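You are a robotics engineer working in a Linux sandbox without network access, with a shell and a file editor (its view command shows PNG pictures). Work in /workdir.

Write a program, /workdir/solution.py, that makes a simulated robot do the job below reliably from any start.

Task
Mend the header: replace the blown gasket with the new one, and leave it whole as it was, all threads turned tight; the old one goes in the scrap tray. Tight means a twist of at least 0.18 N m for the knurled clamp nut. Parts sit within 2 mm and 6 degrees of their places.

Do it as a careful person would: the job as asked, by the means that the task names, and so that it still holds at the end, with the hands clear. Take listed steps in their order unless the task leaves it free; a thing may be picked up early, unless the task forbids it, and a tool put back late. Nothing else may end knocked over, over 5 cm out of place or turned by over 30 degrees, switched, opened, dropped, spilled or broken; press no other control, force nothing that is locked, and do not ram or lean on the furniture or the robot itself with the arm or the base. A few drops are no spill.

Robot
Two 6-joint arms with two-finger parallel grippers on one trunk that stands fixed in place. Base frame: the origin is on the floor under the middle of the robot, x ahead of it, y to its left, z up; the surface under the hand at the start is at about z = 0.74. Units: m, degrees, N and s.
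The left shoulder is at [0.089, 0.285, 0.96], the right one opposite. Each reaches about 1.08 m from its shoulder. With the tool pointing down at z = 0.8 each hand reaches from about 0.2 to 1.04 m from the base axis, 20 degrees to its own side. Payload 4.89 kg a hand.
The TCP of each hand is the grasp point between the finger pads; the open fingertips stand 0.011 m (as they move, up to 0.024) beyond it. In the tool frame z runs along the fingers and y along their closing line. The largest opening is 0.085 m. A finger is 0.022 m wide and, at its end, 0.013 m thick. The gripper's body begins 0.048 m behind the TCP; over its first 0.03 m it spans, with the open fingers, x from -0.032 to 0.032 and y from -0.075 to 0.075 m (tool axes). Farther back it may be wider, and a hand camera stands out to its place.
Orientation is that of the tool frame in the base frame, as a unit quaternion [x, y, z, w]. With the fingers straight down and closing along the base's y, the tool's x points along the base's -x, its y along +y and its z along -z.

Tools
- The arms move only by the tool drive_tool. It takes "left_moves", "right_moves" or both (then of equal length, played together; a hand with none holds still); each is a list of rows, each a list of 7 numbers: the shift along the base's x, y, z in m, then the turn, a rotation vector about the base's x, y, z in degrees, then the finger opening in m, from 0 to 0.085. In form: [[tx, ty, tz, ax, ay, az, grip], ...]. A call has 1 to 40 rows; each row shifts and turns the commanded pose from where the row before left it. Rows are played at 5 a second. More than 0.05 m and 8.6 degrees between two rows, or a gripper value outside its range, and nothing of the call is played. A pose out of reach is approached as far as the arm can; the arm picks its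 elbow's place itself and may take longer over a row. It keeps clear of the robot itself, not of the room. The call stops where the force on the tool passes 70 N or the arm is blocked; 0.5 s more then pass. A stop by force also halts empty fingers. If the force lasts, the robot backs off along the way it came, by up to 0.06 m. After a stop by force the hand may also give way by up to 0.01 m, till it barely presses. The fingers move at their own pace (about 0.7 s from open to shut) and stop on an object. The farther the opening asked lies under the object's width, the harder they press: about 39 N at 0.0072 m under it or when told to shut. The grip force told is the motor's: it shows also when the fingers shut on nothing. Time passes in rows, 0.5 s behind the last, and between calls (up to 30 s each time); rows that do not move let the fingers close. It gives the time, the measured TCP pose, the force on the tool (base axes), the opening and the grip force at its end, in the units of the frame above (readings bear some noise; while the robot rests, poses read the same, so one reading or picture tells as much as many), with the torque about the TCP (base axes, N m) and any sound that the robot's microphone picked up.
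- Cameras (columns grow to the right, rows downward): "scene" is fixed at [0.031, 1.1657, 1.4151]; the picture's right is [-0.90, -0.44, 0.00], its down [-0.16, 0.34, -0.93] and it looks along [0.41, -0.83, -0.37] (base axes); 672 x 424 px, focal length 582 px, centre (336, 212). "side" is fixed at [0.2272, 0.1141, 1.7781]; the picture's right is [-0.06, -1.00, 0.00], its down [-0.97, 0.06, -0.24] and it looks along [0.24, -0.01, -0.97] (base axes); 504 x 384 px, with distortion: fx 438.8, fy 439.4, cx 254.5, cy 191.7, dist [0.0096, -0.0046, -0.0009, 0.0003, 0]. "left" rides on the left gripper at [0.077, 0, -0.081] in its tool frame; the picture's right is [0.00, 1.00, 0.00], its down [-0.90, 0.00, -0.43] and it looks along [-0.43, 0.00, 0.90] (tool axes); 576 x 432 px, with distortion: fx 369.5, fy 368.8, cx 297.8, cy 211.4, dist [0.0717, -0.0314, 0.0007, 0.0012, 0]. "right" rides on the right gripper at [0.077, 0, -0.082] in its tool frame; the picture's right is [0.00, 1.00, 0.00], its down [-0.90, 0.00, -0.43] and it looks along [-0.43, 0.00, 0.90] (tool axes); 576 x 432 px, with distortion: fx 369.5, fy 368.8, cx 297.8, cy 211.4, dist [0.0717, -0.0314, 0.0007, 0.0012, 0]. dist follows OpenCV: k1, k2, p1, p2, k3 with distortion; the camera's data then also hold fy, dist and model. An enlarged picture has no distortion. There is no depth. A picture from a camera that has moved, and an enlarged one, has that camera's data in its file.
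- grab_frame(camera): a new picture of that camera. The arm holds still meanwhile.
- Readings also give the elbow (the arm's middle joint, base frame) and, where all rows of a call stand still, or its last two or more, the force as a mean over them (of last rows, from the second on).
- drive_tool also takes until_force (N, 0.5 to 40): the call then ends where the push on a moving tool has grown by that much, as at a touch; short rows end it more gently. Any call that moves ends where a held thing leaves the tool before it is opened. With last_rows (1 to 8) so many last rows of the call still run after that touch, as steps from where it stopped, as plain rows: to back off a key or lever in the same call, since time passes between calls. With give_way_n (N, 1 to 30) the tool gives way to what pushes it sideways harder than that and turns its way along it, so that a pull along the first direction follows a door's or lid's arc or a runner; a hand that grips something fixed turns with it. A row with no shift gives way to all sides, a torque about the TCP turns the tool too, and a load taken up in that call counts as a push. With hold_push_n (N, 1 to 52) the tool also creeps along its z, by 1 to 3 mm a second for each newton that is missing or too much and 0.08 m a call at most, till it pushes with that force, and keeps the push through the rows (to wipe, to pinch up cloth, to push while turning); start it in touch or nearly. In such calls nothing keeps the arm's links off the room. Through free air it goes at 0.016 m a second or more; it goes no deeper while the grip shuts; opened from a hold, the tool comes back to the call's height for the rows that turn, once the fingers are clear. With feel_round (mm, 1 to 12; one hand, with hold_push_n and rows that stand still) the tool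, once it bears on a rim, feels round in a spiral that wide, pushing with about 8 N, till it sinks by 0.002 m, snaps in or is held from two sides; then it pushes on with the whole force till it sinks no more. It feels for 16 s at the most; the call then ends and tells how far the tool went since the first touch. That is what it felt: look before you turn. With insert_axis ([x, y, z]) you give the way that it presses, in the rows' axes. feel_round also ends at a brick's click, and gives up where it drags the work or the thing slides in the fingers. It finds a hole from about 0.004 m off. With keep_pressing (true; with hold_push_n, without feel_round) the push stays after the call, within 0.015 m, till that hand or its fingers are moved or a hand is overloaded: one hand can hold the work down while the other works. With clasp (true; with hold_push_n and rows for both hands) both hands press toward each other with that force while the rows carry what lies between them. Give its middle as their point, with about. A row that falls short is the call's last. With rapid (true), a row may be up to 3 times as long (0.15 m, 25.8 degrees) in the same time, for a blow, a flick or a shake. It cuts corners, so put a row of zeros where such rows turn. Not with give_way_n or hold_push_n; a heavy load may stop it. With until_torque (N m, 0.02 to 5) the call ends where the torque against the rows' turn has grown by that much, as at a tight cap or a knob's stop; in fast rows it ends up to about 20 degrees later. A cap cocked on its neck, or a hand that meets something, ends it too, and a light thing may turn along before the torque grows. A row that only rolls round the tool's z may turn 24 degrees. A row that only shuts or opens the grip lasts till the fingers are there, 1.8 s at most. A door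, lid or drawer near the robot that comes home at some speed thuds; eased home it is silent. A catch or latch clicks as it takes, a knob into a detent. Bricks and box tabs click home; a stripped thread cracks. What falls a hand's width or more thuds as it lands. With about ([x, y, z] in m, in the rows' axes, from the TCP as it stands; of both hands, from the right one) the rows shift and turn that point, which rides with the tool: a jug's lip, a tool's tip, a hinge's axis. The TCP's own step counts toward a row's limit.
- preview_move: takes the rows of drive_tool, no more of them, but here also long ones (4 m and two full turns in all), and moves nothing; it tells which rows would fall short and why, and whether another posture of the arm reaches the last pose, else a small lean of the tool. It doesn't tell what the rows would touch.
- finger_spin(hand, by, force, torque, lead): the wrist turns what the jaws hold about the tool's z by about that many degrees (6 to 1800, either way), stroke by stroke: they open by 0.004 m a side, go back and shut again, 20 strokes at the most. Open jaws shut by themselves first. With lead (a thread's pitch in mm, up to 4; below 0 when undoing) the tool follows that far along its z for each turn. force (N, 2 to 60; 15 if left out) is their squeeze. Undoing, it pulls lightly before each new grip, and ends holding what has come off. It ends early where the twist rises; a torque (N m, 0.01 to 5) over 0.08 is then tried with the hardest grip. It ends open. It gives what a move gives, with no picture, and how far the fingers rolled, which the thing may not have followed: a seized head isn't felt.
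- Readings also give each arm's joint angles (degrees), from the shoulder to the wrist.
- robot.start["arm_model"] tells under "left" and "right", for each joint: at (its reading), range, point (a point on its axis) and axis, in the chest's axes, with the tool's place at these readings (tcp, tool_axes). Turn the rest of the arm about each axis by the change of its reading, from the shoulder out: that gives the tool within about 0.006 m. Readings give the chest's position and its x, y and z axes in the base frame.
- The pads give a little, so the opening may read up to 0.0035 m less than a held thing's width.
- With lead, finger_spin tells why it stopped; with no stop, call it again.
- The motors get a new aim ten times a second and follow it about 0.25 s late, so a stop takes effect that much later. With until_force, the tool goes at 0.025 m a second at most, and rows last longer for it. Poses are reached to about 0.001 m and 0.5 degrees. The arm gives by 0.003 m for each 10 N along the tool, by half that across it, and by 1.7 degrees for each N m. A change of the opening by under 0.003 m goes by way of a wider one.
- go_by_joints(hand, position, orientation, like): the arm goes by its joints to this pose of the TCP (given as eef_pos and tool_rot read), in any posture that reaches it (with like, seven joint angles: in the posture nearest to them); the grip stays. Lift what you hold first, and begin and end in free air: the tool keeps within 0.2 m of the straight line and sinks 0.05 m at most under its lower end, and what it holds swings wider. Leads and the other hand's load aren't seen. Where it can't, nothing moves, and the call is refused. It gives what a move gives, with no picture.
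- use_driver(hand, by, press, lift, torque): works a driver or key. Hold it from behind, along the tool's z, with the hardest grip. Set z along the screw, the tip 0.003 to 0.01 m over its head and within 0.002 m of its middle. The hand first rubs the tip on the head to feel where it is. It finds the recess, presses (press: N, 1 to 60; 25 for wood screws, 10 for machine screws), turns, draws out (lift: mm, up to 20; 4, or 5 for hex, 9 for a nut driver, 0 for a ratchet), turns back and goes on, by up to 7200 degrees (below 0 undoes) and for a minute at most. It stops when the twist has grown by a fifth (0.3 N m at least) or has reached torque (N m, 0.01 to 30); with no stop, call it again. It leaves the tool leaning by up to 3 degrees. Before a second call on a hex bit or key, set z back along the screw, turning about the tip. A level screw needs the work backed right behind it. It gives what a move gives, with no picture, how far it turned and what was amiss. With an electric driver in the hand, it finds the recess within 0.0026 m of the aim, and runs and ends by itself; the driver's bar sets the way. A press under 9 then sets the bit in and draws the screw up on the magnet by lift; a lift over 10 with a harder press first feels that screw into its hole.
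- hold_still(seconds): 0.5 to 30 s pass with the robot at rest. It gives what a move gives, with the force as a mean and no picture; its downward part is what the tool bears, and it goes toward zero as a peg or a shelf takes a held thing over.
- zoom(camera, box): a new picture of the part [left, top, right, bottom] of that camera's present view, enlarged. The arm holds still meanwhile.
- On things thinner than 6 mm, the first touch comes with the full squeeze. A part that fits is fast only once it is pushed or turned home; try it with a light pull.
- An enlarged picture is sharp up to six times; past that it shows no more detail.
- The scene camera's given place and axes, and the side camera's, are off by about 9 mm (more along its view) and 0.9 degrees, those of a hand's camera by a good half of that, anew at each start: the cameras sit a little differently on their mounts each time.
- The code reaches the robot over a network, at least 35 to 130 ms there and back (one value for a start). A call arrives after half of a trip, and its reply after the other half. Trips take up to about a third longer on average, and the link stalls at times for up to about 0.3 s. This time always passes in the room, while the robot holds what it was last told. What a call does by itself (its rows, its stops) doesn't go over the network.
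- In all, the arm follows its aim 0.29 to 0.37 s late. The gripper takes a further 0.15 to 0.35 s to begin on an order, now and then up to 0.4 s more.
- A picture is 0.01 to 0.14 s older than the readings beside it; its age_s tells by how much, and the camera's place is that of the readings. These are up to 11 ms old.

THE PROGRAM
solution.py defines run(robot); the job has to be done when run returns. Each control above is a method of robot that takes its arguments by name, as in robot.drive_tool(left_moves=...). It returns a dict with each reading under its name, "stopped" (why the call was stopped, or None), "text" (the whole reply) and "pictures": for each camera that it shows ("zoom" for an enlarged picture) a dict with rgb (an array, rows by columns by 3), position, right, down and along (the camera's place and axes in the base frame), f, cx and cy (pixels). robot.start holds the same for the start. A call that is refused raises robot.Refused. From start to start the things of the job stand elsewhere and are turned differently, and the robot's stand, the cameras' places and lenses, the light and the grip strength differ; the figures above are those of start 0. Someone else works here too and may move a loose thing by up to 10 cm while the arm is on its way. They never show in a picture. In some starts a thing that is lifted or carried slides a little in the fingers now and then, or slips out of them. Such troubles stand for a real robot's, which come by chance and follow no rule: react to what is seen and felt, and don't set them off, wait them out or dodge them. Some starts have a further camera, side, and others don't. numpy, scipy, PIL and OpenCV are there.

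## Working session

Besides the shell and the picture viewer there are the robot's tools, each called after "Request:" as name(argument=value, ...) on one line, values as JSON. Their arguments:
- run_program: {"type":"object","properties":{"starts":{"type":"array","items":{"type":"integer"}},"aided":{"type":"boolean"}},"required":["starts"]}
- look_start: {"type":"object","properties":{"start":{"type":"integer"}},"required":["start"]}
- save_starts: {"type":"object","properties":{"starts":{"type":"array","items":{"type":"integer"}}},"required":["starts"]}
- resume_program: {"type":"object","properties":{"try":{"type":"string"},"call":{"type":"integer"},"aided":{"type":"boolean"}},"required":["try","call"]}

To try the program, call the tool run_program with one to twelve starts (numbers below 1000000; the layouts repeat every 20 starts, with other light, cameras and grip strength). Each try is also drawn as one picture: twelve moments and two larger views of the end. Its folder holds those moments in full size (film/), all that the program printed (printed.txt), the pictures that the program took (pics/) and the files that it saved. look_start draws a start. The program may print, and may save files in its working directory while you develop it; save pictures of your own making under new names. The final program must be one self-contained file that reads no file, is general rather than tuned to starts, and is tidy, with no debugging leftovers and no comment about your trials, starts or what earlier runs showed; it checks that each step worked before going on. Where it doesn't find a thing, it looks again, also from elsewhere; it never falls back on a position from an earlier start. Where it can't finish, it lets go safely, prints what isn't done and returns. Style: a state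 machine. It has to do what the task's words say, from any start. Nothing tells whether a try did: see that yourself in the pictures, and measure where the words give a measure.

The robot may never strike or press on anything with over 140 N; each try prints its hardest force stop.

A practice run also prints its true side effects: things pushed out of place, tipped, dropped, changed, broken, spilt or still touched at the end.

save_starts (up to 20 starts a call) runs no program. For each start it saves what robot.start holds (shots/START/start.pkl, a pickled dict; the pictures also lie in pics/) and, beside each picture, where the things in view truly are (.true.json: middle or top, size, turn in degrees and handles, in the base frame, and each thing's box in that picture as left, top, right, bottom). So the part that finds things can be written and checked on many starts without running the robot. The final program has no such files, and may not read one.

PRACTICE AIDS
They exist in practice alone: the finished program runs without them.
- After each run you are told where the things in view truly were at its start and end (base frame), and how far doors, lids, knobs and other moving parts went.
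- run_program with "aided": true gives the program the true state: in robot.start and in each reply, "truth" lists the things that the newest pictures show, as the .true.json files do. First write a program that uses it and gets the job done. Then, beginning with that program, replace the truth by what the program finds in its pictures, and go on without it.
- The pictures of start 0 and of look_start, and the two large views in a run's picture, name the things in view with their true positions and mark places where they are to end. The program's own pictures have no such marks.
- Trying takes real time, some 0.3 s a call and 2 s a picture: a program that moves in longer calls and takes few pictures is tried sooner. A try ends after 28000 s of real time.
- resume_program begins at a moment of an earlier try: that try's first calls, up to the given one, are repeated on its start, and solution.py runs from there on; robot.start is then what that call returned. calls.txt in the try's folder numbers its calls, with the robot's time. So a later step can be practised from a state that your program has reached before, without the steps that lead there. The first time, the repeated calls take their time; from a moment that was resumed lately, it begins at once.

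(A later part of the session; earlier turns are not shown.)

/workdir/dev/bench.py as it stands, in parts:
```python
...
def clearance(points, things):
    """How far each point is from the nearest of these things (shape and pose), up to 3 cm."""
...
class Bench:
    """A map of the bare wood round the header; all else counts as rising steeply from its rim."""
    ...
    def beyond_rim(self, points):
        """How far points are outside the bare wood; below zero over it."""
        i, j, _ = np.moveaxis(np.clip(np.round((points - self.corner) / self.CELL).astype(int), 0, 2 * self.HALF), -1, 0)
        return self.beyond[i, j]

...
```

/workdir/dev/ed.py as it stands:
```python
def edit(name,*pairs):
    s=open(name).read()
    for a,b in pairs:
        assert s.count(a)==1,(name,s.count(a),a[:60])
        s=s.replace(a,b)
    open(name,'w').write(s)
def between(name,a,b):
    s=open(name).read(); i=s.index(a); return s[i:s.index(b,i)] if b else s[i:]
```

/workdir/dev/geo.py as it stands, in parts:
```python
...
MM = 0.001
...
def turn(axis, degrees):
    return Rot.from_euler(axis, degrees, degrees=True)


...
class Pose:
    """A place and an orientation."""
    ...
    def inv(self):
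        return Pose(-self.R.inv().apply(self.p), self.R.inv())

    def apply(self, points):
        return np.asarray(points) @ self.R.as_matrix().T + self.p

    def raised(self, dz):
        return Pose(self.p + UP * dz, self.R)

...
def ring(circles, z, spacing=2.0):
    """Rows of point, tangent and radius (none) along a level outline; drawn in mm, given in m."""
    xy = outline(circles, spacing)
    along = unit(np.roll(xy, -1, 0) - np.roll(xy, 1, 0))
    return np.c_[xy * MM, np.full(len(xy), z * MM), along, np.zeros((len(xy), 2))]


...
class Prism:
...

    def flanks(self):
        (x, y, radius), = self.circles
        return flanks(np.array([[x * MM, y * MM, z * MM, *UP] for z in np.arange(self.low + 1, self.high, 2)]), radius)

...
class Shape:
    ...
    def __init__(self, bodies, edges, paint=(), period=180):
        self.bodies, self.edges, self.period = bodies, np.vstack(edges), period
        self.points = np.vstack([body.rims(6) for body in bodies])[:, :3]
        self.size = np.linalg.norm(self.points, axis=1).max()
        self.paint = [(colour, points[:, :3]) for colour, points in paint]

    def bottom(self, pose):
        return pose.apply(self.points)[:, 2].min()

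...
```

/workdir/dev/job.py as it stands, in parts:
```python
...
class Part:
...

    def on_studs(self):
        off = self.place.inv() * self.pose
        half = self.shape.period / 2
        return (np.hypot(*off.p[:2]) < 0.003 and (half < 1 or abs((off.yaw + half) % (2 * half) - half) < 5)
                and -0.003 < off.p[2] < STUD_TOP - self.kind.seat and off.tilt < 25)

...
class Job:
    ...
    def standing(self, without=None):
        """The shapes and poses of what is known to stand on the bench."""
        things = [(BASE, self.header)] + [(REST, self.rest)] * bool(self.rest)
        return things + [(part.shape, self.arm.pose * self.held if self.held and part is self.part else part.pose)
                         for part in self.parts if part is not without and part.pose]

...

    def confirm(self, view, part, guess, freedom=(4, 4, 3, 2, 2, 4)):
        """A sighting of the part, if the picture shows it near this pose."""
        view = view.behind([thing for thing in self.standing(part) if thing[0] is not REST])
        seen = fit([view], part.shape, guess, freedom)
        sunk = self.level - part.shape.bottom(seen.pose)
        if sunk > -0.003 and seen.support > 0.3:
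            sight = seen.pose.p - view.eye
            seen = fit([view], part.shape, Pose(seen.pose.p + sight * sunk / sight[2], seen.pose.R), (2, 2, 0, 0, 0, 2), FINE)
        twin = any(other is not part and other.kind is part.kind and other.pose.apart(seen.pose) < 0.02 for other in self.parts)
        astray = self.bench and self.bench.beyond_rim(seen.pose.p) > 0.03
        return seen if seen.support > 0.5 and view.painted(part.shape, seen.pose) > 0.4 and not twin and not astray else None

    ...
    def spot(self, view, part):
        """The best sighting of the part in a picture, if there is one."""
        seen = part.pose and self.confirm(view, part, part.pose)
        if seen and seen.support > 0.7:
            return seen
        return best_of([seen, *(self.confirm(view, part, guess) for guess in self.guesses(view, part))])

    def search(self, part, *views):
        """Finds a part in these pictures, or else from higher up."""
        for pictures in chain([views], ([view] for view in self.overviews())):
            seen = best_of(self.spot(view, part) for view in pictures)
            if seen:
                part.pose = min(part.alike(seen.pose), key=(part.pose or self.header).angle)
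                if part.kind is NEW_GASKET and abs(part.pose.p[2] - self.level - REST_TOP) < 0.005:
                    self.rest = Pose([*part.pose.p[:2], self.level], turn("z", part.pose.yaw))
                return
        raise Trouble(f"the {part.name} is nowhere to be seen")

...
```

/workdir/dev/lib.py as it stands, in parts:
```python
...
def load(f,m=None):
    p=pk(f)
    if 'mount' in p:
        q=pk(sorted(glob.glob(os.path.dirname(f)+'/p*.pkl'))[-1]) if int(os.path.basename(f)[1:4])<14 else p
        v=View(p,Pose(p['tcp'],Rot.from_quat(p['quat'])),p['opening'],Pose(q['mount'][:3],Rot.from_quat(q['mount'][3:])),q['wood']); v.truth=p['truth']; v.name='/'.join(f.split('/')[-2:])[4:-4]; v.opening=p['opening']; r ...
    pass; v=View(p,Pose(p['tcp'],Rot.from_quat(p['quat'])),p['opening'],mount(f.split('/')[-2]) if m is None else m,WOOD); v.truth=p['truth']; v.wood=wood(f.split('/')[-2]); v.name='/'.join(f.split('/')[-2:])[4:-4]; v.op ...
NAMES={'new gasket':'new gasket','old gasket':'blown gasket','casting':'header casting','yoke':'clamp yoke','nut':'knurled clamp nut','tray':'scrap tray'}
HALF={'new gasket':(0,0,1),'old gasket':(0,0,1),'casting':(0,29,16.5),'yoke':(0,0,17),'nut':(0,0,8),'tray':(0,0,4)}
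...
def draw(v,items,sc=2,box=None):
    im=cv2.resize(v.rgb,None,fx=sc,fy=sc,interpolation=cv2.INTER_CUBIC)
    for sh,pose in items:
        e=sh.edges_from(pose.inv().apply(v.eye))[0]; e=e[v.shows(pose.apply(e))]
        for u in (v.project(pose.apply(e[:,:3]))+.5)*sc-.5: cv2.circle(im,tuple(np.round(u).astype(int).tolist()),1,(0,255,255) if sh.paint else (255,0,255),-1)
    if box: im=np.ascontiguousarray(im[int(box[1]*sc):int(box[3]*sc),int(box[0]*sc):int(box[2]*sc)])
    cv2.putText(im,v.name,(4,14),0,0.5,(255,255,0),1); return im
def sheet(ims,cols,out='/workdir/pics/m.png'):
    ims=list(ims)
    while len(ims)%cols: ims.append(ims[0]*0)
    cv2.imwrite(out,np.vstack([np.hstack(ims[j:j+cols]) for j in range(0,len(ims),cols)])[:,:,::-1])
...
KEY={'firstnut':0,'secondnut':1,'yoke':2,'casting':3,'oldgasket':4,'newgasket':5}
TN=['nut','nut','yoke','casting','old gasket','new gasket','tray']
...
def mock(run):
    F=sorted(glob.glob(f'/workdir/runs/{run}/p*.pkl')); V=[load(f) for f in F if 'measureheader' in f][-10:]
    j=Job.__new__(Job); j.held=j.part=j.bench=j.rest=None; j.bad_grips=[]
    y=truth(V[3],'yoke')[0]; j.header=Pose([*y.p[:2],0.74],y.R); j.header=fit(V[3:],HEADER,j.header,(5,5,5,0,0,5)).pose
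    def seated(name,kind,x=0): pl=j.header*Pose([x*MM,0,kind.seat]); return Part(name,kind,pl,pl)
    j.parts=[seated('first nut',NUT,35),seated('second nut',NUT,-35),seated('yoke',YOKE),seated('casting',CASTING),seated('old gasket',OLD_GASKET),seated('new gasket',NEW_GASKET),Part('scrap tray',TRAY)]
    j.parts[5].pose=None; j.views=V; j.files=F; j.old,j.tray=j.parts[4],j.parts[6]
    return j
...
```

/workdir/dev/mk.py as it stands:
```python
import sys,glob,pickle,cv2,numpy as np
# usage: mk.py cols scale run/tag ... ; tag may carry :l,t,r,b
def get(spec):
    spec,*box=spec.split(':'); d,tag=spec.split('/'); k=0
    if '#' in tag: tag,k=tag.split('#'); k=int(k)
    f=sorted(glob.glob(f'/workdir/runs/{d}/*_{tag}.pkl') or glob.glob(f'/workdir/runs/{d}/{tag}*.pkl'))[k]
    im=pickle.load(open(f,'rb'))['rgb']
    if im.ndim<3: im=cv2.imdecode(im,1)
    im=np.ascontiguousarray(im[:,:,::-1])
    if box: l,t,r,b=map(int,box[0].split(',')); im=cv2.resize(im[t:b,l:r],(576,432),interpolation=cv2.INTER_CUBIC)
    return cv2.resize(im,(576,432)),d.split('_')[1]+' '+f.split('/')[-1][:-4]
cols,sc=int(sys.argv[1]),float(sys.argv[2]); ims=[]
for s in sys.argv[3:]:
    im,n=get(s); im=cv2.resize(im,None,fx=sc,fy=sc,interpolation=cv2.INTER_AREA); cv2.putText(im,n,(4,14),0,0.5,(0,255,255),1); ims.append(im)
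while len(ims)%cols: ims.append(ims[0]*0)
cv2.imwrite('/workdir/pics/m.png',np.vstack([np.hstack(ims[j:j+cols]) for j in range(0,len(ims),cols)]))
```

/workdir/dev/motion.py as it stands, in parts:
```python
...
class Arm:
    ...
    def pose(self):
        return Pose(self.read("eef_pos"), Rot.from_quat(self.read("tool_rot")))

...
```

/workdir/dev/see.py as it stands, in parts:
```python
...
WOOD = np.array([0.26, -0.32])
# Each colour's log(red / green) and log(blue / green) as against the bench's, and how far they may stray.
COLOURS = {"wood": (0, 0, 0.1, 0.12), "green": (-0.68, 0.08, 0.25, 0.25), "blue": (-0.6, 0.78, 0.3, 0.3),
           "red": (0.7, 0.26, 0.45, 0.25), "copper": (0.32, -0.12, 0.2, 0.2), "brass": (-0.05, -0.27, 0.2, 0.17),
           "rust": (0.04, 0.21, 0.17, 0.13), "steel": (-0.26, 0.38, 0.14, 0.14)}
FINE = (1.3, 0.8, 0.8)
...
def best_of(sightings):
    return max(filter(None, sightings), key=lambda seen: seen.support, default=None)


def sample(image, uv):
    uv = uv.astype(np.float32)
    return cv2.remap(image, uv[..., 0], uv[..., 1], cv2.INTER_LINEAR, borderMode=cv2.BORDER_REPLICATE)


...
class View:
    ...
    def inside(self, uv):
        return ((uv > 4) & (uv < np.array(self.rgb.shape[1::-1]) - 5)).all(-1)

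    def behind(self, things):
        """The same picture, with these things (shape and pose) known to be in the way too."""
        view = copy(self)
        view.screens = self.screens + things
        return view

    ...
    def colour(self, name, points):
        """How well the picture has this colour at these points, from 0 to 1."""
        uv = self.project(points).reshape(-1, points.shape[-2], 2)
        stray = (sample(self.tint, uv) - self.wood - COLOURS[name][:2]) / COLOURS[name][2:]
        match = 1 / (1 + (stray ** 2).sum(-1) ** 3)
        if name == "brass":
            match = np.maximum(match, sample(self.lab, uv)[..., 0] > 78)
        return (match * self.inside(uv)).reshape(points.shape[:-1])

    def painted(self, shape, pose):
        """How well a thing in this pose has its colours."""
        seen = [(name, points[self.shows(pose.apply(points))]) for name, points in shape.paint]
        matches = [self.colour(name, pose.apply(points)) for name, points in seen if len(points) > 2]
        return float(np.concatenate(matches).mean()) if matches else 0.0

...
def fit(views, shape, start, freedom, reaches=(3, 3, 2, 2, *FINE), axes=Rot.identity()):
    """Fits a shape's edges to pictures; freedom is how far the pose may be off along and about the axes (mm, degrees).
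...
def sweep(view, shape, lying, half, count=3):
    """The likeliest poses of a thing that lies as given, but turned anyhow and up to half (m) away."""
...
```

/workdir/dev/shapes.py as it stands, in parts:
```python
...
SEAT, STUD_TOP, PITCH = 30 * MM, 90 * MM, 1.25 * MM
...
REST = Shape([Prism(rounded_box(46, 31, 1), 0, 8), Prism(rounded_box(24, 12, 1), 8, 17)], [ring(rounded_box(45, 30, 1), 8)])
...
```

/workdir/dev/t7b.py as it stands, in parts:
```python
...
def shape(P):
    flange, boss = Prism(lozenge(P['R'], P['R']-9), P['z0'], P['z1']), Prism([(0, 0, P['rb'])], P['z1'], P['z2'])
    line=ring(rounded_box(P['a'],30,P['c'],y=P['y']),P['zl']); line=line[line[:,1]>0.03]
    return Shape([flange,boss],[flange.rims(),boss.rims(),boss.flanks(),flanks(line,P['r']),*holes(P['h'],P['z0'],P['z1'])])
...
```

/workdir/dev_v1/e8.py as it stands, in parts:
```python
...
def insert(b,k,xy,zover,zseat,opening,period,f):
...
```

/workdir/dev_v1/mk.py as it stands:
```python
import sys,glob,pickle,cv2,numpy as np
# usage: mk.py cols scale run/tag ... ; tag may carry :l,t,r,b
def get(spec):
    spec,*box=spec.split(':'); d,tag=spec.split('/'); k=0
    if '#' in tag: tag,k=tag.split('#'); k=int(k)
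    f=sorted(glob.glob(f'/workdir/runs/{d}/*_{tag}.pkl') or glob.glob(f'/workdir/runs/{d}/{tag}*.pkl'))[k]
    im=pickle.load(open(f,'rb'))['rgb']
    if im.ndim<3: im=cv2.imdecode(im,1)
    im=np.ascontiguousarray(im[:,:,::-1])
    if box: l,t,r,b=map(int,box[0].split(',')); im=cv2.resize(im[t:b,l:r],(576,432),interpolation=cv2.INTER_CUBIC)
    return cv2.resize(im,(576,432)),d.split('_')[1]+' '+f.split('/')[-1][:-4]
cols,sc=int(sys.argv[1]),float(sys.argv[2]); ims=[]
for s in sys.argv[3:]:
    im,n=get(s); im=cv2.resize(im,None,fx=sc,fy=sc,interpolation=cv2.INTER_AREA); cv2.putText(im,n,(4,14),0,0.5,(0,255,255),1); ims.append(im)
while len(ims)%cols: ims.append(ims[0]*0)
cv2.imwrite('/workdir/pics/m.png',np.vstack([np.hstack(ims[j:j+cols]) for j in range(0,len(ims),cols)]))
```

View /workdir/pics/m.png

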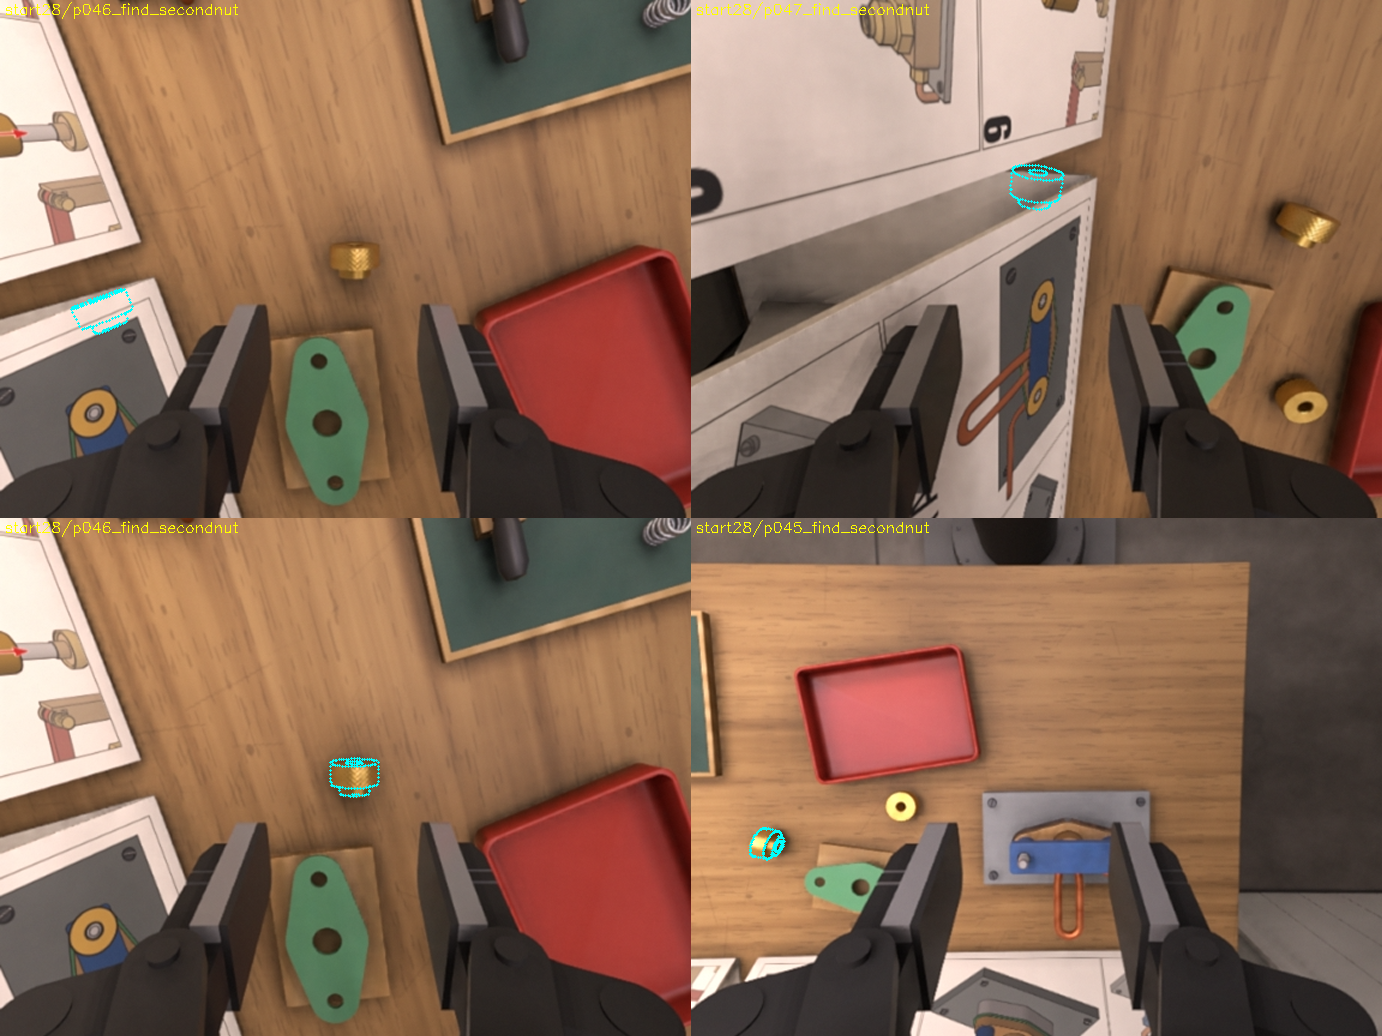

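```bash
cd /workdir/runs; grep -v -E "  fit|  pic|stop" 023_start26/trace.txt | awk '/DROP/{f=1} f' | cut -c1-135 | grep -v -E "  search" | head -75
```

```text
157 #56   DROP first nut
162 #59 RECOVER first nut the bench at [577.7 140.  861. ] yaw -89.8 tilt 0.1 err [  0.7 -70.   46. ] 0.2 tilt 0
166 #63 FIND first nut the bench at [592.4  55.7 739.3] yaw -90.0 tilt 0.2 err [-0.6 -0.3 -0.7] -0.0 tilt 0
173 #65 FIND second nut the bench at [576.8 210.  814.3] yaw -89.8 tilt 0.0 err [-0.2 -0.  -0.7] 0.2 tilt 0
178 #67 UNSCREW second nut the bench at [576.9 209.4 814.3] yaw -89.8 tilt 0.1 err [-0.1 -0.6 -0.7] 0.2 tilt 0
252 #89 LIFT second nut the bench at [576.8 210.  826.4] yaw -89.8 tilt 0.0 err [-0.2 -0.  -0.6] 0.2 tilt 0
255 #92   hold True [ 0.9  0.2 28.9] at [577.7 208.9 860.8] yaw -89.8 tilt 0.2 err [ 0.7 -0.1 -0.2] 0.2 tilt 0
255 #92 LAY_DOWN second nut the bench at [577.7 208.9 860.8] yaw -89.8 tilt 0.2 err [ 0.7 -0.1 -0.2] 0.2 tilt 0
262 #94   hold True [ 0.8  0.2 29.2] at [598.6 -94.9 860.5] yaw -134.6 tilt 0.7 err [ 0.6 -0.8 -0.5] 0.4 tilt 0
274 #99 FIND second nut the bench at [597.  -95.2 739.3] yaw -134.6 tilt 0.4 err [-0.1 -1.1 -0.7] 0.4 tilt 0
278 #101 FIND yoke the bench at [576.9 175.  780.3] yaw -89.8 tilt 0.0 err [-0.1 -0.  -0.7] 0.2 tilt 0
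282 #103 GRASP yoke the bench at [576.3 174.9 780.9] yaw -89.8 tilt 0.7 err [-0.5 -0.1 -0.1] 0.2 tilt 0
288 #107 LIFT yoke the bench at [576.3 174.4 780.6] yaw -89.8 tilt 0.9 err [-0.4 -0.6 -0.4] 0.2 tilt 0
293 #110   hold True [ 0.   0.8 48.1] at [576.  175.3 840.9] yaw -89.6 tilt 1.0 err [-0.7  0.2 -1.1] 0.4 tilt 0
293 #110 LAY_DOWN yoke the bench at [576.  175.3 840.9] yaw -89.6 tilt 1.0 err [-0.7  0.2 -1.1] 0.4 tilt 0
299 #112   hold True [ 0.   0.7 48. ] at [427.6 275.9 842.7] yaw -44.4 tilt 0.4 err [-0.4 -0.2 -0.3] 0.6 tilt 1
309 #117 FIND yoke the bench at [425.5 275.5 739.3] yaw -44.4 tilt 0.2 err [-0.4 -1.5 -0.7] 0.6 tilt 0
311 #119 FIND casting the bench at [576.9 175.  771.3] yaw -89.8 tilt 0.0 err [-0.1  0.1 -0.2] 0.2 tilt 0
314 #121 GRASP casting the bench at [576.9 175.1 771.4] yaw -89.6 tilt 0.4 err [-0.   0.2 -0.3] 0.4 tilt 0
321 #125 LIFT casting the bench at [577.1 174.5 771.5] yaw -89.6 tilt 0.2 err [ 0.1 -0.3 -0. ] 0.4 tilt 0
324 #128   shed_gasket  
327 #131   hold True [ 0.6  0.2 48.2] at [577.  175.3 842.2] yaw -89.6 tilt 0.3 err [ 0.  -0.6 -0.4] 0.4 tilt 0
327 #131 LAY_DOWN casting the bench at [577.  175.3 842.2] yaw -89.6 tilt 0.3 err [ 0.  -0.6 -0.4] 0.4 tilt 0
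331 #133   DROP casting
336 #136 RECOVER casting the bench at [577.  175.3 842.2] yaw -89.6 tilt 0.3 err [90.  17.4 87.6] -2.6 tilt 17
362 #142 FIND casting the bench at [584.  166.4 739.2] yaw 98.5 tilt 0.2 err [ 39.3   4.  -15.3] -174.5 tilt 17
382 #144 FIND casting the bench at [568.7 153.6 739.2] yaw 92.9 tilt 0.3 err [ 23.6  -6.  -15.4] 179.9 tilt 17
426 #148 FIND casting the bench at [581.4 166.3 739.2] yaw 98.4 tilt 0.1 err [ 36.7   4.  -15.3] -174.6 tilt 17
445 #150 FIND casting the bench at [572.3 154.  739.3] yaw 92.9 tilt 0.3 err [ 27.3  -5.6 -15.2] 179.9 tilt 17
494 #154 FIND casting the bench at [584.1 165.5 739.2] yaw 98.3 tilt 0.2 err [ 39.3   3.3 -15.3] -174.7 tilt 17
518 #156 FIND casting the bench at [573.2 154.  739.3] yaw 92.8 tilt 0.2 err [ 28.3  -5.5 -15.3] 179.8 tilt 17
559 #160 FIND casting the bench at [582.2 165.4 739.2] yaw 98.2 tilt 0.2 err [ 37.5   3.2 -15.4] -174.8 tilt 17
580 #162 FIND old gasket the tray at [576.9 175.  769.3] yaw -89.8 tilt 0.0 err [-0.1 -1.  -4.7] 0.2 tilt 11
601 #164 GRASP old gasket the tray at [577.4 174.6 770.8] yaw -90.5 tilt 0.4 err [ 0.4 -1.4 -3.2] -0.5 tilt 11
608 #167 FIND old gasket the tray at [577.4 174.6 770.8] yaw -90.5 tilt 0.4 err [ 0.4 -1.4 -3.2] -0.5 tilt 11
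616 #170 GRASP old gasket the tray at [577.2 176.2 770. ] yaw -89.2 tilt 0.8 err [ 0.2  0.2 -4. ] 0.8 tilt 11
623 #173 FIND old gasket the tray at [577.2 176.2 770. ] yaw -89.2 tilt 0.8 err [ 0.2  0.2 -3. ] 0.8 tilt 11
627 #176 GRASP old gasket the tray at [577.1 176.4 769.9] yaw -89.1 tilt 1.0 err [ 0.1  0.4 -3.1] 0.9 tilt 10
636 #182 LIFT old gasket the tray at [577.4 174.3 769.7] yaw -89.7 tilt 0.7 err [ 0.4 -0.7 -0.3] 0.3 tilt 0
642 #185   hold True [ 2.5  0.4 18.7] at [575.7 174.5 870.5] yaw -89.7 tilt 1.3 err [-0.3 -0.5 -1.5] 0.3 tilt 0
642 #185 SCRAP old gasket the tray at [575.7 174.5 870.5] yaw -89.7 tilt 1.3 err [-0.3 -0.5 -1.5] 0.3 tilt 0
649 #189   hold True [ 2.5  0.4 18.5] at [455.8  55.9 870.9] yaw -91.8 tilt 0.2 err [-0.2 -0.1 -1.1] 0.2 tilt 1
661 #194 FIND old gasket the tray at [456.9  56.4 743.3] yaw -91.7 tilt 0.3 err [-0.1  0.4 -0.7] 0.3 tilt 0
663 #196 FIND new gasket the header at [562.4 -12.7 758.4] yaw -97.1 tilt 1.0 err [0.4 0.3 0.4] -0.1 tilt 0
665 #198 GRASP new gasket the header at [562.1 -13.6 758.5] yaw -96.8 tilt 0.7 err [ 0.1 -0.6  0.5] 0.2 tilt 0
675 #204 LIFT new gasket the header at [561.8 -13.9 758.2] yaw -96.8 tilt 0.7 err [-0.2 -0.9  0.2] 0.2 tilt 1
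681 #207   hold True [ 0.   0.2 16.6] at [561.6 -13.  873.5] yaw -96.7 tilt 0.7 err [-0.4 -1.  -0.5] 0.3 tilt 1
681 #207 PUT_ON new gasket the header at [561.6 -13.  873.5] yaw -96.7 tilt 0.7 err [-0.4 -1.  -0.5] 0.3 tilt 1
685 #209   DROP new gasket
689 #212 RECOVER new gasket the header at [561.6 -13.  873.5] yaw -96.7 tilt 0.7 err [-15.4 -22.  115.5] -8.7 tilt 2
692 #215 FIND new gasket the header at [577.4   8.5 757.2] yaw -87.7 tilt 0.6 err [ 0.4 -0.5 -0.8] 0.3 tilt 2
698 #217 GRASP new gasket the header at [577.3   8.4 757.5] yaw -88.0 tilt 1.1 err [ 0.3 -0.5 -0.5] 0.0 tilt 2
707 #223 LIFT new gasket the header at [577.1   8.  757.4] yaw -87.9 tilt 1.4 err [-0.9  0.  -0.6] -2.9 tilt 3
714 #226   hold True [ 0.6  0.2 16.4] at [576.8   7.6 872.4] yaw -85.1 tilt 1.4 err [-0.2 -0.4 -0.6] -0.1 tilt 3
714 #226 PUT_ON new gasket the header at [576.8   7.6 872.4] yaw -85.1 tilt 1.4 err [-0.2 -0.4 -0.6] -0.1 tilt 3
716 #228   hold True [ 0.7  0.2 16.2] at [575.6 177.4 872.4] yaw -89.8 tilt 0.4 err [-0.4 -0.6 -0.6] 0.2 tilt 1
721 #233   hold True [ 0.6  0.2 16.2] at [577.  175.2 834.9] yaw -89.8 tilt 0.0 err [ 0.  -0.8 -0.1] 0.2 tilt 1
723 #235   hold True [ 0.7  0.2 16. ] at [577.6 174.6 823.2] yaw -89.9 tilt 0.3 err [-0.4 -0.4  0.2] 0.1 tilt 1
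723 #235   thread_on True
732 #238 FIND new gasket the header at [576.9 175.  769.3] yaw -89.8 tilt 0.0 err [-1.1 -0.  -0.7] 0.2 tilt 0
734 #240 FIND casting the header at [572.9 153.8 739.3] yaw 93.1 tilt 0.3 err [ 27.9  -3.8 -10.3] -175.9 tilt 18
736 #242 GRASP casting the header at [574.5 156.2 739.2] yaw 85.0 tilt 0.2 err [ 29.6   2.8 -10.3] 176.0 tilt 18
760 #245 FIND casting the header at [574.5 156.2 739.2] yaw 85.0 tilt 0.2 err [ 29.6   2.8 -10.3] 176.0 tilt 18
789 #250 FIND casting the header at [583.  156.1 739.2] yaw 91.1 tilt 0.2 err [ 38.   -0.5 -10.4] -177.9 tilt 18
809 #252 GRASP casting the header at [574.6 156.6 739.2] yaw 85.0 tilt 0.2 err [ 29.7   3.2 -10.3] 176.0 tilt 18
836 #257 FIND casting the header at [574.6 156.6 739.2] yaw 85.0 tilt 0.2 err [28.7  4.2 -9.3] 177.0 tilt 20
857 #262 FIND casting the header at [580.  148.3 739.2] yaw 82.9 tilt 0.1 err [34.2 -3.1 -9.3] 174.9 tilt 20
892 #266 FIND casting the header at [579.3 150.  739.3] yaw 84.2 tilt 0.3 err [33.4 -2.  -9.3] 176.2 tilt 20
914 #270 FIND casting the header at [579.3 150.6 739.3] yaw 85.6 tilt 0.4 err [33.3 -2.1 -9.3] 177.6 tilt 20
936 #274 FIND casting the header at [579.6 151.  739.3] yaw 85.9 tilt 0.4 err [33.6 -1.9 -9.3] 177.9 tilt 20
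960 #278 FIND casting the header at [579.  151.3 739.4] yaw 86.2 tilt 0.6 err [32.9 -1.7 -9.4] 178.2 tilt 20
983 #282 FIND casting the header at [577.5 151.3 739.4] yaw 86.5 tilt 0.7 err [31.4 -1.8 -9.4] 178.5 tilt 20
1006 #286 FIND casting the header at [574.8 151.7 739.5] yaw 86.8 tilt 1.1 err [28.6 -1.6 -9.6] 178.8 tilt 20
1010 #288 FIND casting the header at [625.4 191.4 760.5] yaw -93.6 tilt 103.1 err [86.  43.8 19.1] -1.6 tilt 20
1057 #292 FIND casting the header at [582.2 150.6 739.2] yaw 85.4 tilt 0.2 err [36.2 -2.1 -9.4] 177.4 tilt 20
```

```bash
cd /workdir/dev; grep -E "pic" ../runs/023_start26/trace.txt | grep casting | head -12; python3 mk.py 3 0.8 023_start26/p029 023_start26/p030 023_start26/p031 023_start26/p032 023_start26/p033 023_start26/p034
```

```text
314 #121   pic p025_find_casting
319 #124   pic p026_grasp_casting
324 #128   pic p027_lift_casting
327 #131   pic p028_lift_casting
339 #140   pic p029_recover_casting
362 #142   pic p030_recover_casting
382 #144   pic p031_find_casting
404 #146   pic p032_find_casting
426 #148   pic p033_find_casting
445 #150   pic p034_find_casting
467 #152   pic p035_find_casting
494 #154   pic p036_find_casting
```

View /workdir/pics/m.png

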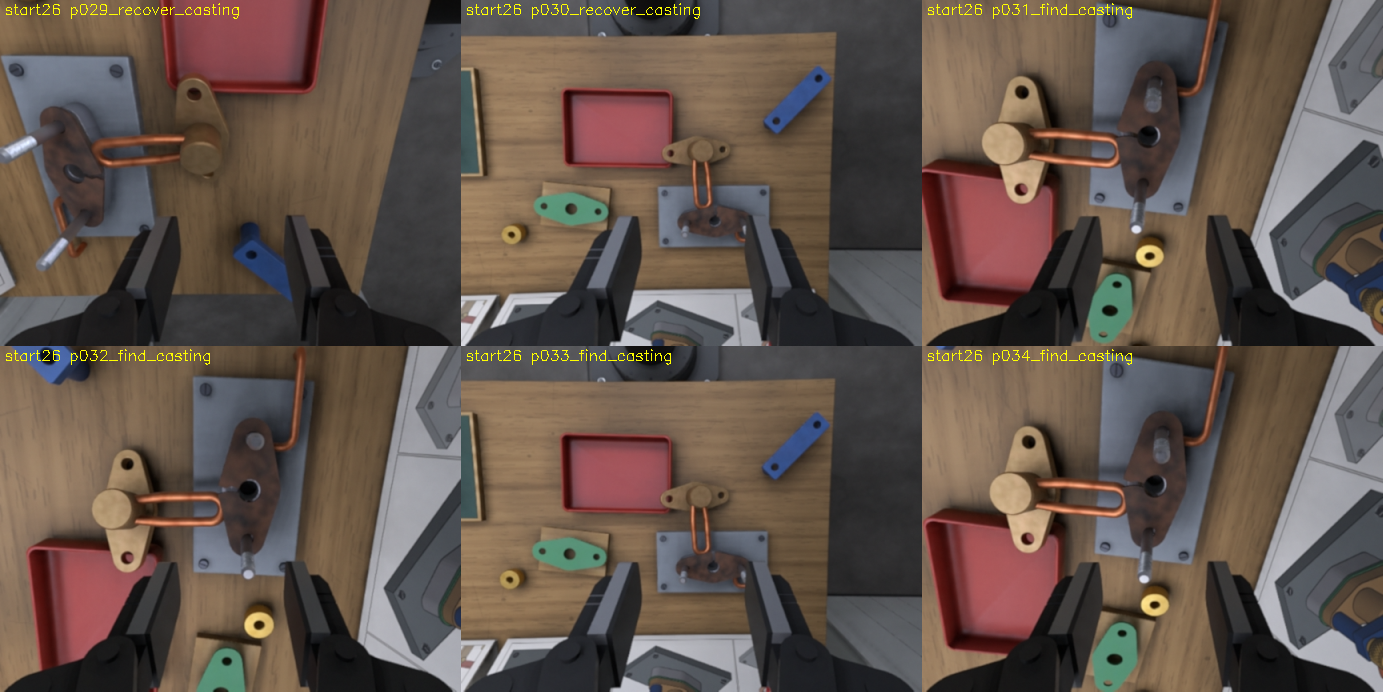

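```bash
cd /workdir/dev; cat ed.py; cat > /tmp/e.py <<'EOF'
import sys; sys.path.insert(0,'/workdir/dev')
from ed import *
edit('see',
('''COLOURS = {"wood": (0, 0, 0.1, 0.12), "green": (-0.68, 0.08, 0.25, 0.25), "blue": (-0.6, 0.78, 0.3, 0.3),
           "red": (0.7, 0.26, 0.45, 0.25), "copper": (0.32, -0.12, 0.2, 0.2), "brass": (-0.05, -0.27, 0.2, 0.17),
           "rust": (0.04, 0.21, 0.17, 0.13), "steel": (-0.26, 0.38, 0.14, 0.14)}''',
'''COLOURS = {"wood": [(0, 0, 0.1, 0.12)], "green": [(-0.68, 0.08, 0.25, 0.25)], "blue": [(-0.6, 0.78, 0.3, 0.3)],
           "red": [(0.7, 0.26, 0.45, 0.25)], "copper": [(0.32, -0.12, 0.2, 0.2)],
           "rust": [(0.04, 0.21, 0.17, 0.13)], "steel": [(-0.26, 0.38, 0.14, 0.14)],
           "brass": [(-0.24, -0.1, 0.13, 0.17), (-0.02, -0.3, 0.14, 0.16), (0.14, -0.6, 0.12, 0.25)]}'''),
("# Each colour's log(red / green)","# Each colour's shades: log(red / green)"),
('''        stray = (sample(self.tint, uv) - self.wood - COLOURS[name][:2]) / COLOURS[name][2:]
        match = 1 / (1 + (stray ** 2).sum(-1) ** 3)
        if name == "brass":
            match = np.maximum(match, sample(self.lab, uv)[..., 0] > 78)
        return (match * self.inside(uv)).reshape(points.shape[:-1])''',
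'''        tint = sample(self.tint, uv) - self.wood
        stray = np.min([(((tint - shade[:2]) / shade[2:]) ** 2).sum(-1) for shade in COLOURS[name]], axis=0)
        return (self.inside(uv) / (1 + stray ** 3)).reshape(points.shape[:-1])'''))
edit('geo',
('''        self.size = np.linalg''','''        self.core = np.vstack([ring(body.circles, (body.low + body.high) / 2, 6) for body in bodies])[:, :3]
        self.size = np.linalg'''))
EOF
python3 /tmp/e.py; cat > t10.py <<'EOF'
# finds parts from scratch in pictures where they lie on the bench; compares with the truth
from lib import *
import collections
def setup(run):
    j=mock(run)
    for i in (5,6): j.search(j.parts[i],*j.views[:3])
    j.bench=Bench(j.header.p,j.views,j.standing()); return j
def test(j,f,i,show=None):
    v=load(f); p=j.parts[i]; raw=[t for t in v.truth or [] if t['name']==NAMES[TN[i]]]
    for q,n in zip(j.parts,TN):
        T=[t for t in v.truth or [] if t['name']==NAMES[n] and not t.get('tilt')]
        if n!='nut' and q is not p and T: q.pose=Pose(T[0].get('centre') or T[0]['top'],turn('z',T[0]['yaw']))*Pose(-np.array(HALF[n])*MM)
    if i<2 and len(raw)==2:
        raw.sort(key=lambda t:-t['tilt']); j.parts[1-i].pose=Pose(raw[1]['centre'])*Pose([0,0,-.008])
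    if not raw: return
    p.pose=p.place; t0=time.time(); p.pose=p.place.raised(0.3); s=j.spot(v,p); t=raw[0]
    if s: print(v.name,'sup %.2f paint %.2f'%(s.support,v.painted(p.shape,s.pose)),'err',np.round((s.pose.apply(np.array(HALF[TN[i]])*MM)-t['centre'])*1e3,1),'tilt %.0f/%d'%(s.pose.tilt,t['tilt']),'%.1fs'%(time.time()-t0),flush=True)
    else: print(v.name,'NONE tilt',t['tilt'],'%.1fs'%(time.time()-t0),flush=True)
    if show is not None: show.append(draw(v,[(p.shape,s.pose)] if s else [],0.8))
if __name__=='__main__':
    show=[]
    for spec in sys.argv[1:]:
        run,ns=spec.split(':'); j=setup(run)
        for n in ns.split(','):
            f=glob.glob(f'/workdir/runs/{run}/p{int(n):03d}_*.pkl')[0]; test(j,f,KEY[f[:-4].split('_')[-1]],show)
    sheet(show,3)
EOF
ls ../runs/023_start28 | grep -E "find_second|recover" | tr '\n' ' '; ls ../runs/022_start18 | grep -E "casting" | tr '\n' ' '
```

```text
def edit(name,*pairs):
    s=open(name).read()
    for a,b in pairs:
        assert s.count(a)==1,(name,s.count(a),a[:60])
        s=s.replace(a,b)
    open(name,'w').write(s)
def between(name,a,b):
    s=open(name).read(); i=s.index(a); return s[i:s.index(b,i)] if b else s[i:]
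p013_recover_firstnut.pkl p018_find_secondnut.pkl p020_recover_secondnut.pkl p021_find_secondnut.pkl p023_find_secondnut.pkl p025_find_secondnut.pkl p028_find_secondnut.pkl p031_find_secondnut.pkl p033_find_secondnut.pkl p035_find_secondnut.pkl p037_find_secondnut.pkl p039_find_secondnut.pkl p041_find_secondnut.pkl p044_find_secondnut.pkl p045_find_secondnut.pkl p046_find_secondnut.pkl p047_find_secondnut.pkl p048_find_secondnut.pkl p049_find_secondnut.pkl p050_find_secondnut.pkl p051_find_secondnut.pkl p052_find_secondnut.pkl p053_find_secondnut.pkl p054_find_secondnut.pkl p055_find_secondnut.pkl p056_find_secondnut.pkl p057_find_secondnut.pkl p058_find_secondnut.pkl p059_find_secondnut.pkl p060_find_secondnut.pkl p061_find_secondnut.pkl p062_find_secondnut.pkl p063_find_secondnut.pkl p064_find_secondnut.pkl p065_find_secondnut.pkl p066_find_secondnut.pkl p067_find_secondnut.pkl p068_find_secondnut.pkl p069_find_secondnut.pkl p070_find_secondnut.pkl p071_find_secondnut.pkl p072_find_secondnut.pkl p073_find_secondnut.pkl p074_find_secondnut.pkl p075_find_secondnut.pkl p076_find_secondnut.pkl p077_find_secondnut.pkl p078_find_secondnut.pkl p079_find_secondnut.pkl p080_find_secondnut.pkl p025_find_casting.pkl p026_grasp_casting.pkl p027_lift_casting.pkl p028_lift_casting.pkl p029_lift_casting.pkl p030_lift_casting.pkl p031_lift_casting.pkl p032_laydown_casting.pkl p033_find_casting.pkl p047_find_casting.pkl p048_grasp_casting.pkl p049_recover_casting.pkl p050_recover_casting.pkl p051_recover_casting.pkl p052_recover_casting.pkl p053_recover_casting.pkl p054_recover_casting.pkl p055_recover_casting.pkl Traceback (most recent call last):
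  File "/tmp/e.py", line 3, in <module>
    edit('see',
    ~~~~^^^^^^^
    ('''COLOURS = {"wood": (0, 0, 0.1, 0.12), "green": (-0.68, 0.08, 0.25, 0.25), "blue": (-0.6, 0.78, 0.3, 0.3),
    ^^^^^^^^^^^^^^^^^^^^^^^^^^^^^^^^^^^^^^^^^^^^^^^^^^^^^^^^^^^^^^^^^^^^^^^^^^^^^^^^^^^^^^^^^^^^^^^^^^^^^^^^^^^^^
    ...<13 lines>...
            stray = np.min([(((tint - shade[:2]) / shade[2:]) ** 2).sum(-1) for shade in COLOURS[name]], axis=0)
            ^^^^^^^^^^^^^^^^^^^^^^^^^^^^^^^^^^^^^^^^^^^^^^^^^^^^^^^^^^^^^^^^^^^^^^^^^^^^^^^^^^^^^^^^^^^^^^^^^^^^
            return (self.inside(uv) / (1 + stray ** 3)).reshape(points.shape[:-1])'''))
            ^^^^^^^^^^^^^^^^^^^^^^^^^^^^^^^^^^^^^^^^^^^^^^^^^^^^^^^^^^^^^^^^^^^^^^^^^^^
  File "/workdir/dev/ed.py", line 2, in edit
    s=open(name).read()
      ~~~~^^^^^^
FileNotFoundError: [Errno 2] No such file or directory: 'see'
```

```bash
cd /workdir/dev; sed -i "s/open(name)/open(name if name.endswith('.py') else '\/workdir\/dev\/'+name+'.py')/g; s/open(name,'w')/open(name if name.endswith('.py') else '\/workdir\/dev\/'+name+'.py','w')/" ed.py; python3 /tmp/e.py; cat > /tmp/e.py <<'EOF'
import sys; sys.path.insert(0,'/workdir/dev')
from ed import *
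edit('geo',
('''        self.core = np.vstack([ring(body.circles, (body.low + body.high) / 2, 6) for body in bodies])[:, :3]
''','''        self.core = np.vstack([body.core() for body in bodies])
'''),
('''    def flanks(self):
''','''    def core(self):
        """Points deep inside the body."""
        points = ring(self.circles, (self.low + self.high) / 2, 10)[:, :3]
        return (points + points.mean(0)) / 2

    def flanks(self):
'''))
edit('job',
('''    def on_studs(self):
        off = self.place.inv() * self.pose
''','''    def on_studs(self, pose=None):
        if not self.place:
            return False
        off = self.place.inv() * (pose or self.pose)
'''),
(between('job','    def confirm(','    def search('),'''    def onto_bench(self, view, part, pose):
        """The pose that looks the same from the camera, but has the part touch the bench."""
        sight = pose.p - view.eye
        return Pose(pose.p + sight * (self.level - part.shape.bottom(pose)) / sight[2], pose.R)

    def confirm(self, view, part, guess, freedom=(4, 4, 3, 2, 2, 4)):
        """A sighting of the part, if the picture shows it near this pose and it can lie so."""
        others = [thing for thing in self.standing(part) if thing[0] is not REST]
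        view = view.behind(others)
        seen = fit([view], part.shape, guess, freedom)
        if seen.support < 0.3:
            return None
        if part.on_studs(seen.pose):
            centred = Pose([*part.place.p[:2], seen.pose.p[2]], seen.pose.R)
            seen = fit([view], part.shape, centred, np.minimum(freedom, (0.3, 0.3, 3, 2, 2, 4)))
        elif part.shape.bottom(seen.pose) < self.level + 0.003:
            seen = fit([view], part.shape, self.onto_bench(view, part, seen.pose), (2, 2, 0, 0, 0, 2), FINE)
        buried = not part.on_studs(seen.pose) and clearance(seen.pose.apply(part.shape.core), others).min() < -0.003
        astray = self.bench and self.bench.beyond_rim(seen.pose.p) > 0.03
        return seen if seen.support > 0.45 and view.painted(part.shape, seen.pose) > 0.5 and not buried and not astray else None

    def guesses(self, view, part):
        """Poses worth trying for a part, the less likely kinds later: on the studs, lying on the bench, leaning on something."""
        if self.bench and part.place:
            yield [part.place.raised(height) for height in np.arange(0, STUD_TOP - part.kind.seat, 0.006)]
        axis, height, poses = view.axes[:, 2], view.eye[2] - self.level, []
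        for roll, pitch, z in part.kind.lies:
            lying = Pose(view.eye - axis * height / axis[2], turn("xy", (roll, pitch)))
            poses += sweep(view, part.shape, lying.raised(self.level + z - part.shape.bottom(lying)), 0.9 * height)
        yield poses
        poses = sorted(poses, key=lambda pose: -view.painted(part.shape, pose))[:6]
        yield [self.onto_bench(view, part, Pose(pose.p, turn("zxz", (-way, 16, way)) * pose.R))
               for pose in poses for way in range(0, 360, 45)]

    def spot(self, view, part):
        """The best sighting of the part in a picture, if there is one."""
        best = None
        for guesses in chain([[part.pose]] * bool(part.pose), self.guesses(view, part)):
            seen = best_of(self.confirm(view, part, guess) for guess in guesses)
            if seen and (not best or seen.support > best.support + 0.05):
                best = seen
            if best and best.support > 0.7:
                break
        return best

'''))
EOF
python3 /tmp/e.py; python3 t10.py 023_start26:29,30,31,32,33,34,36 023_start28:20,28,45,46,47 2>&1 | tail -20
```

```text
start26/p029_recover_casting NONE tilt 17 21.5s
start26/p030_recover_casting sup 0.52 paint 0.71 err [  0.7  -0.5 -16.4] tilt 180/17 16.5s
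start26/p031_find_casting NONE tilt 17 13.4s
start26/p032_find_casting sup 0.46 paint 0.63 err [  3.8  -4.  -16.4] tilt 179/17 12.7s
start26/p033_find_casting sup 0.58 paint 0.85 err [ 1.8 -0.6 -8.3] tilt 164/17 10.9s
start26/p034_find_casting NONE tilt 17 12.3s
start26/p036_find_casting sup 0.53 paint 0.75 err [  0.6  -1.3 -16.4] tilt 180/17 11.1s
start28/p020_recover_secondnut sup 0.82 paint 0.96 err [ 0.8  0.  -0.3] tilt 180/180 1.7s
start28/p028_find_secondnut sup 0.71 paint 0.98 err [0.2 1.7 0. ] tilt 99/90 4.5s
start28/p045_find_secondnut sup 0.53 paint 0.86 err [-0.4 -5.4 -2. ] tilt 50/90 4.6s
start28/p046_find_secondnut sup 0.58 paint 0.97 err [-0.3  1.   0.5] tilt 104/90 4.4s
start28/p047_find_secondnut sup 0.61 paint 0.93 err [ 3.8 -0.9 -0.3] tilt 96/90 5.5s
```

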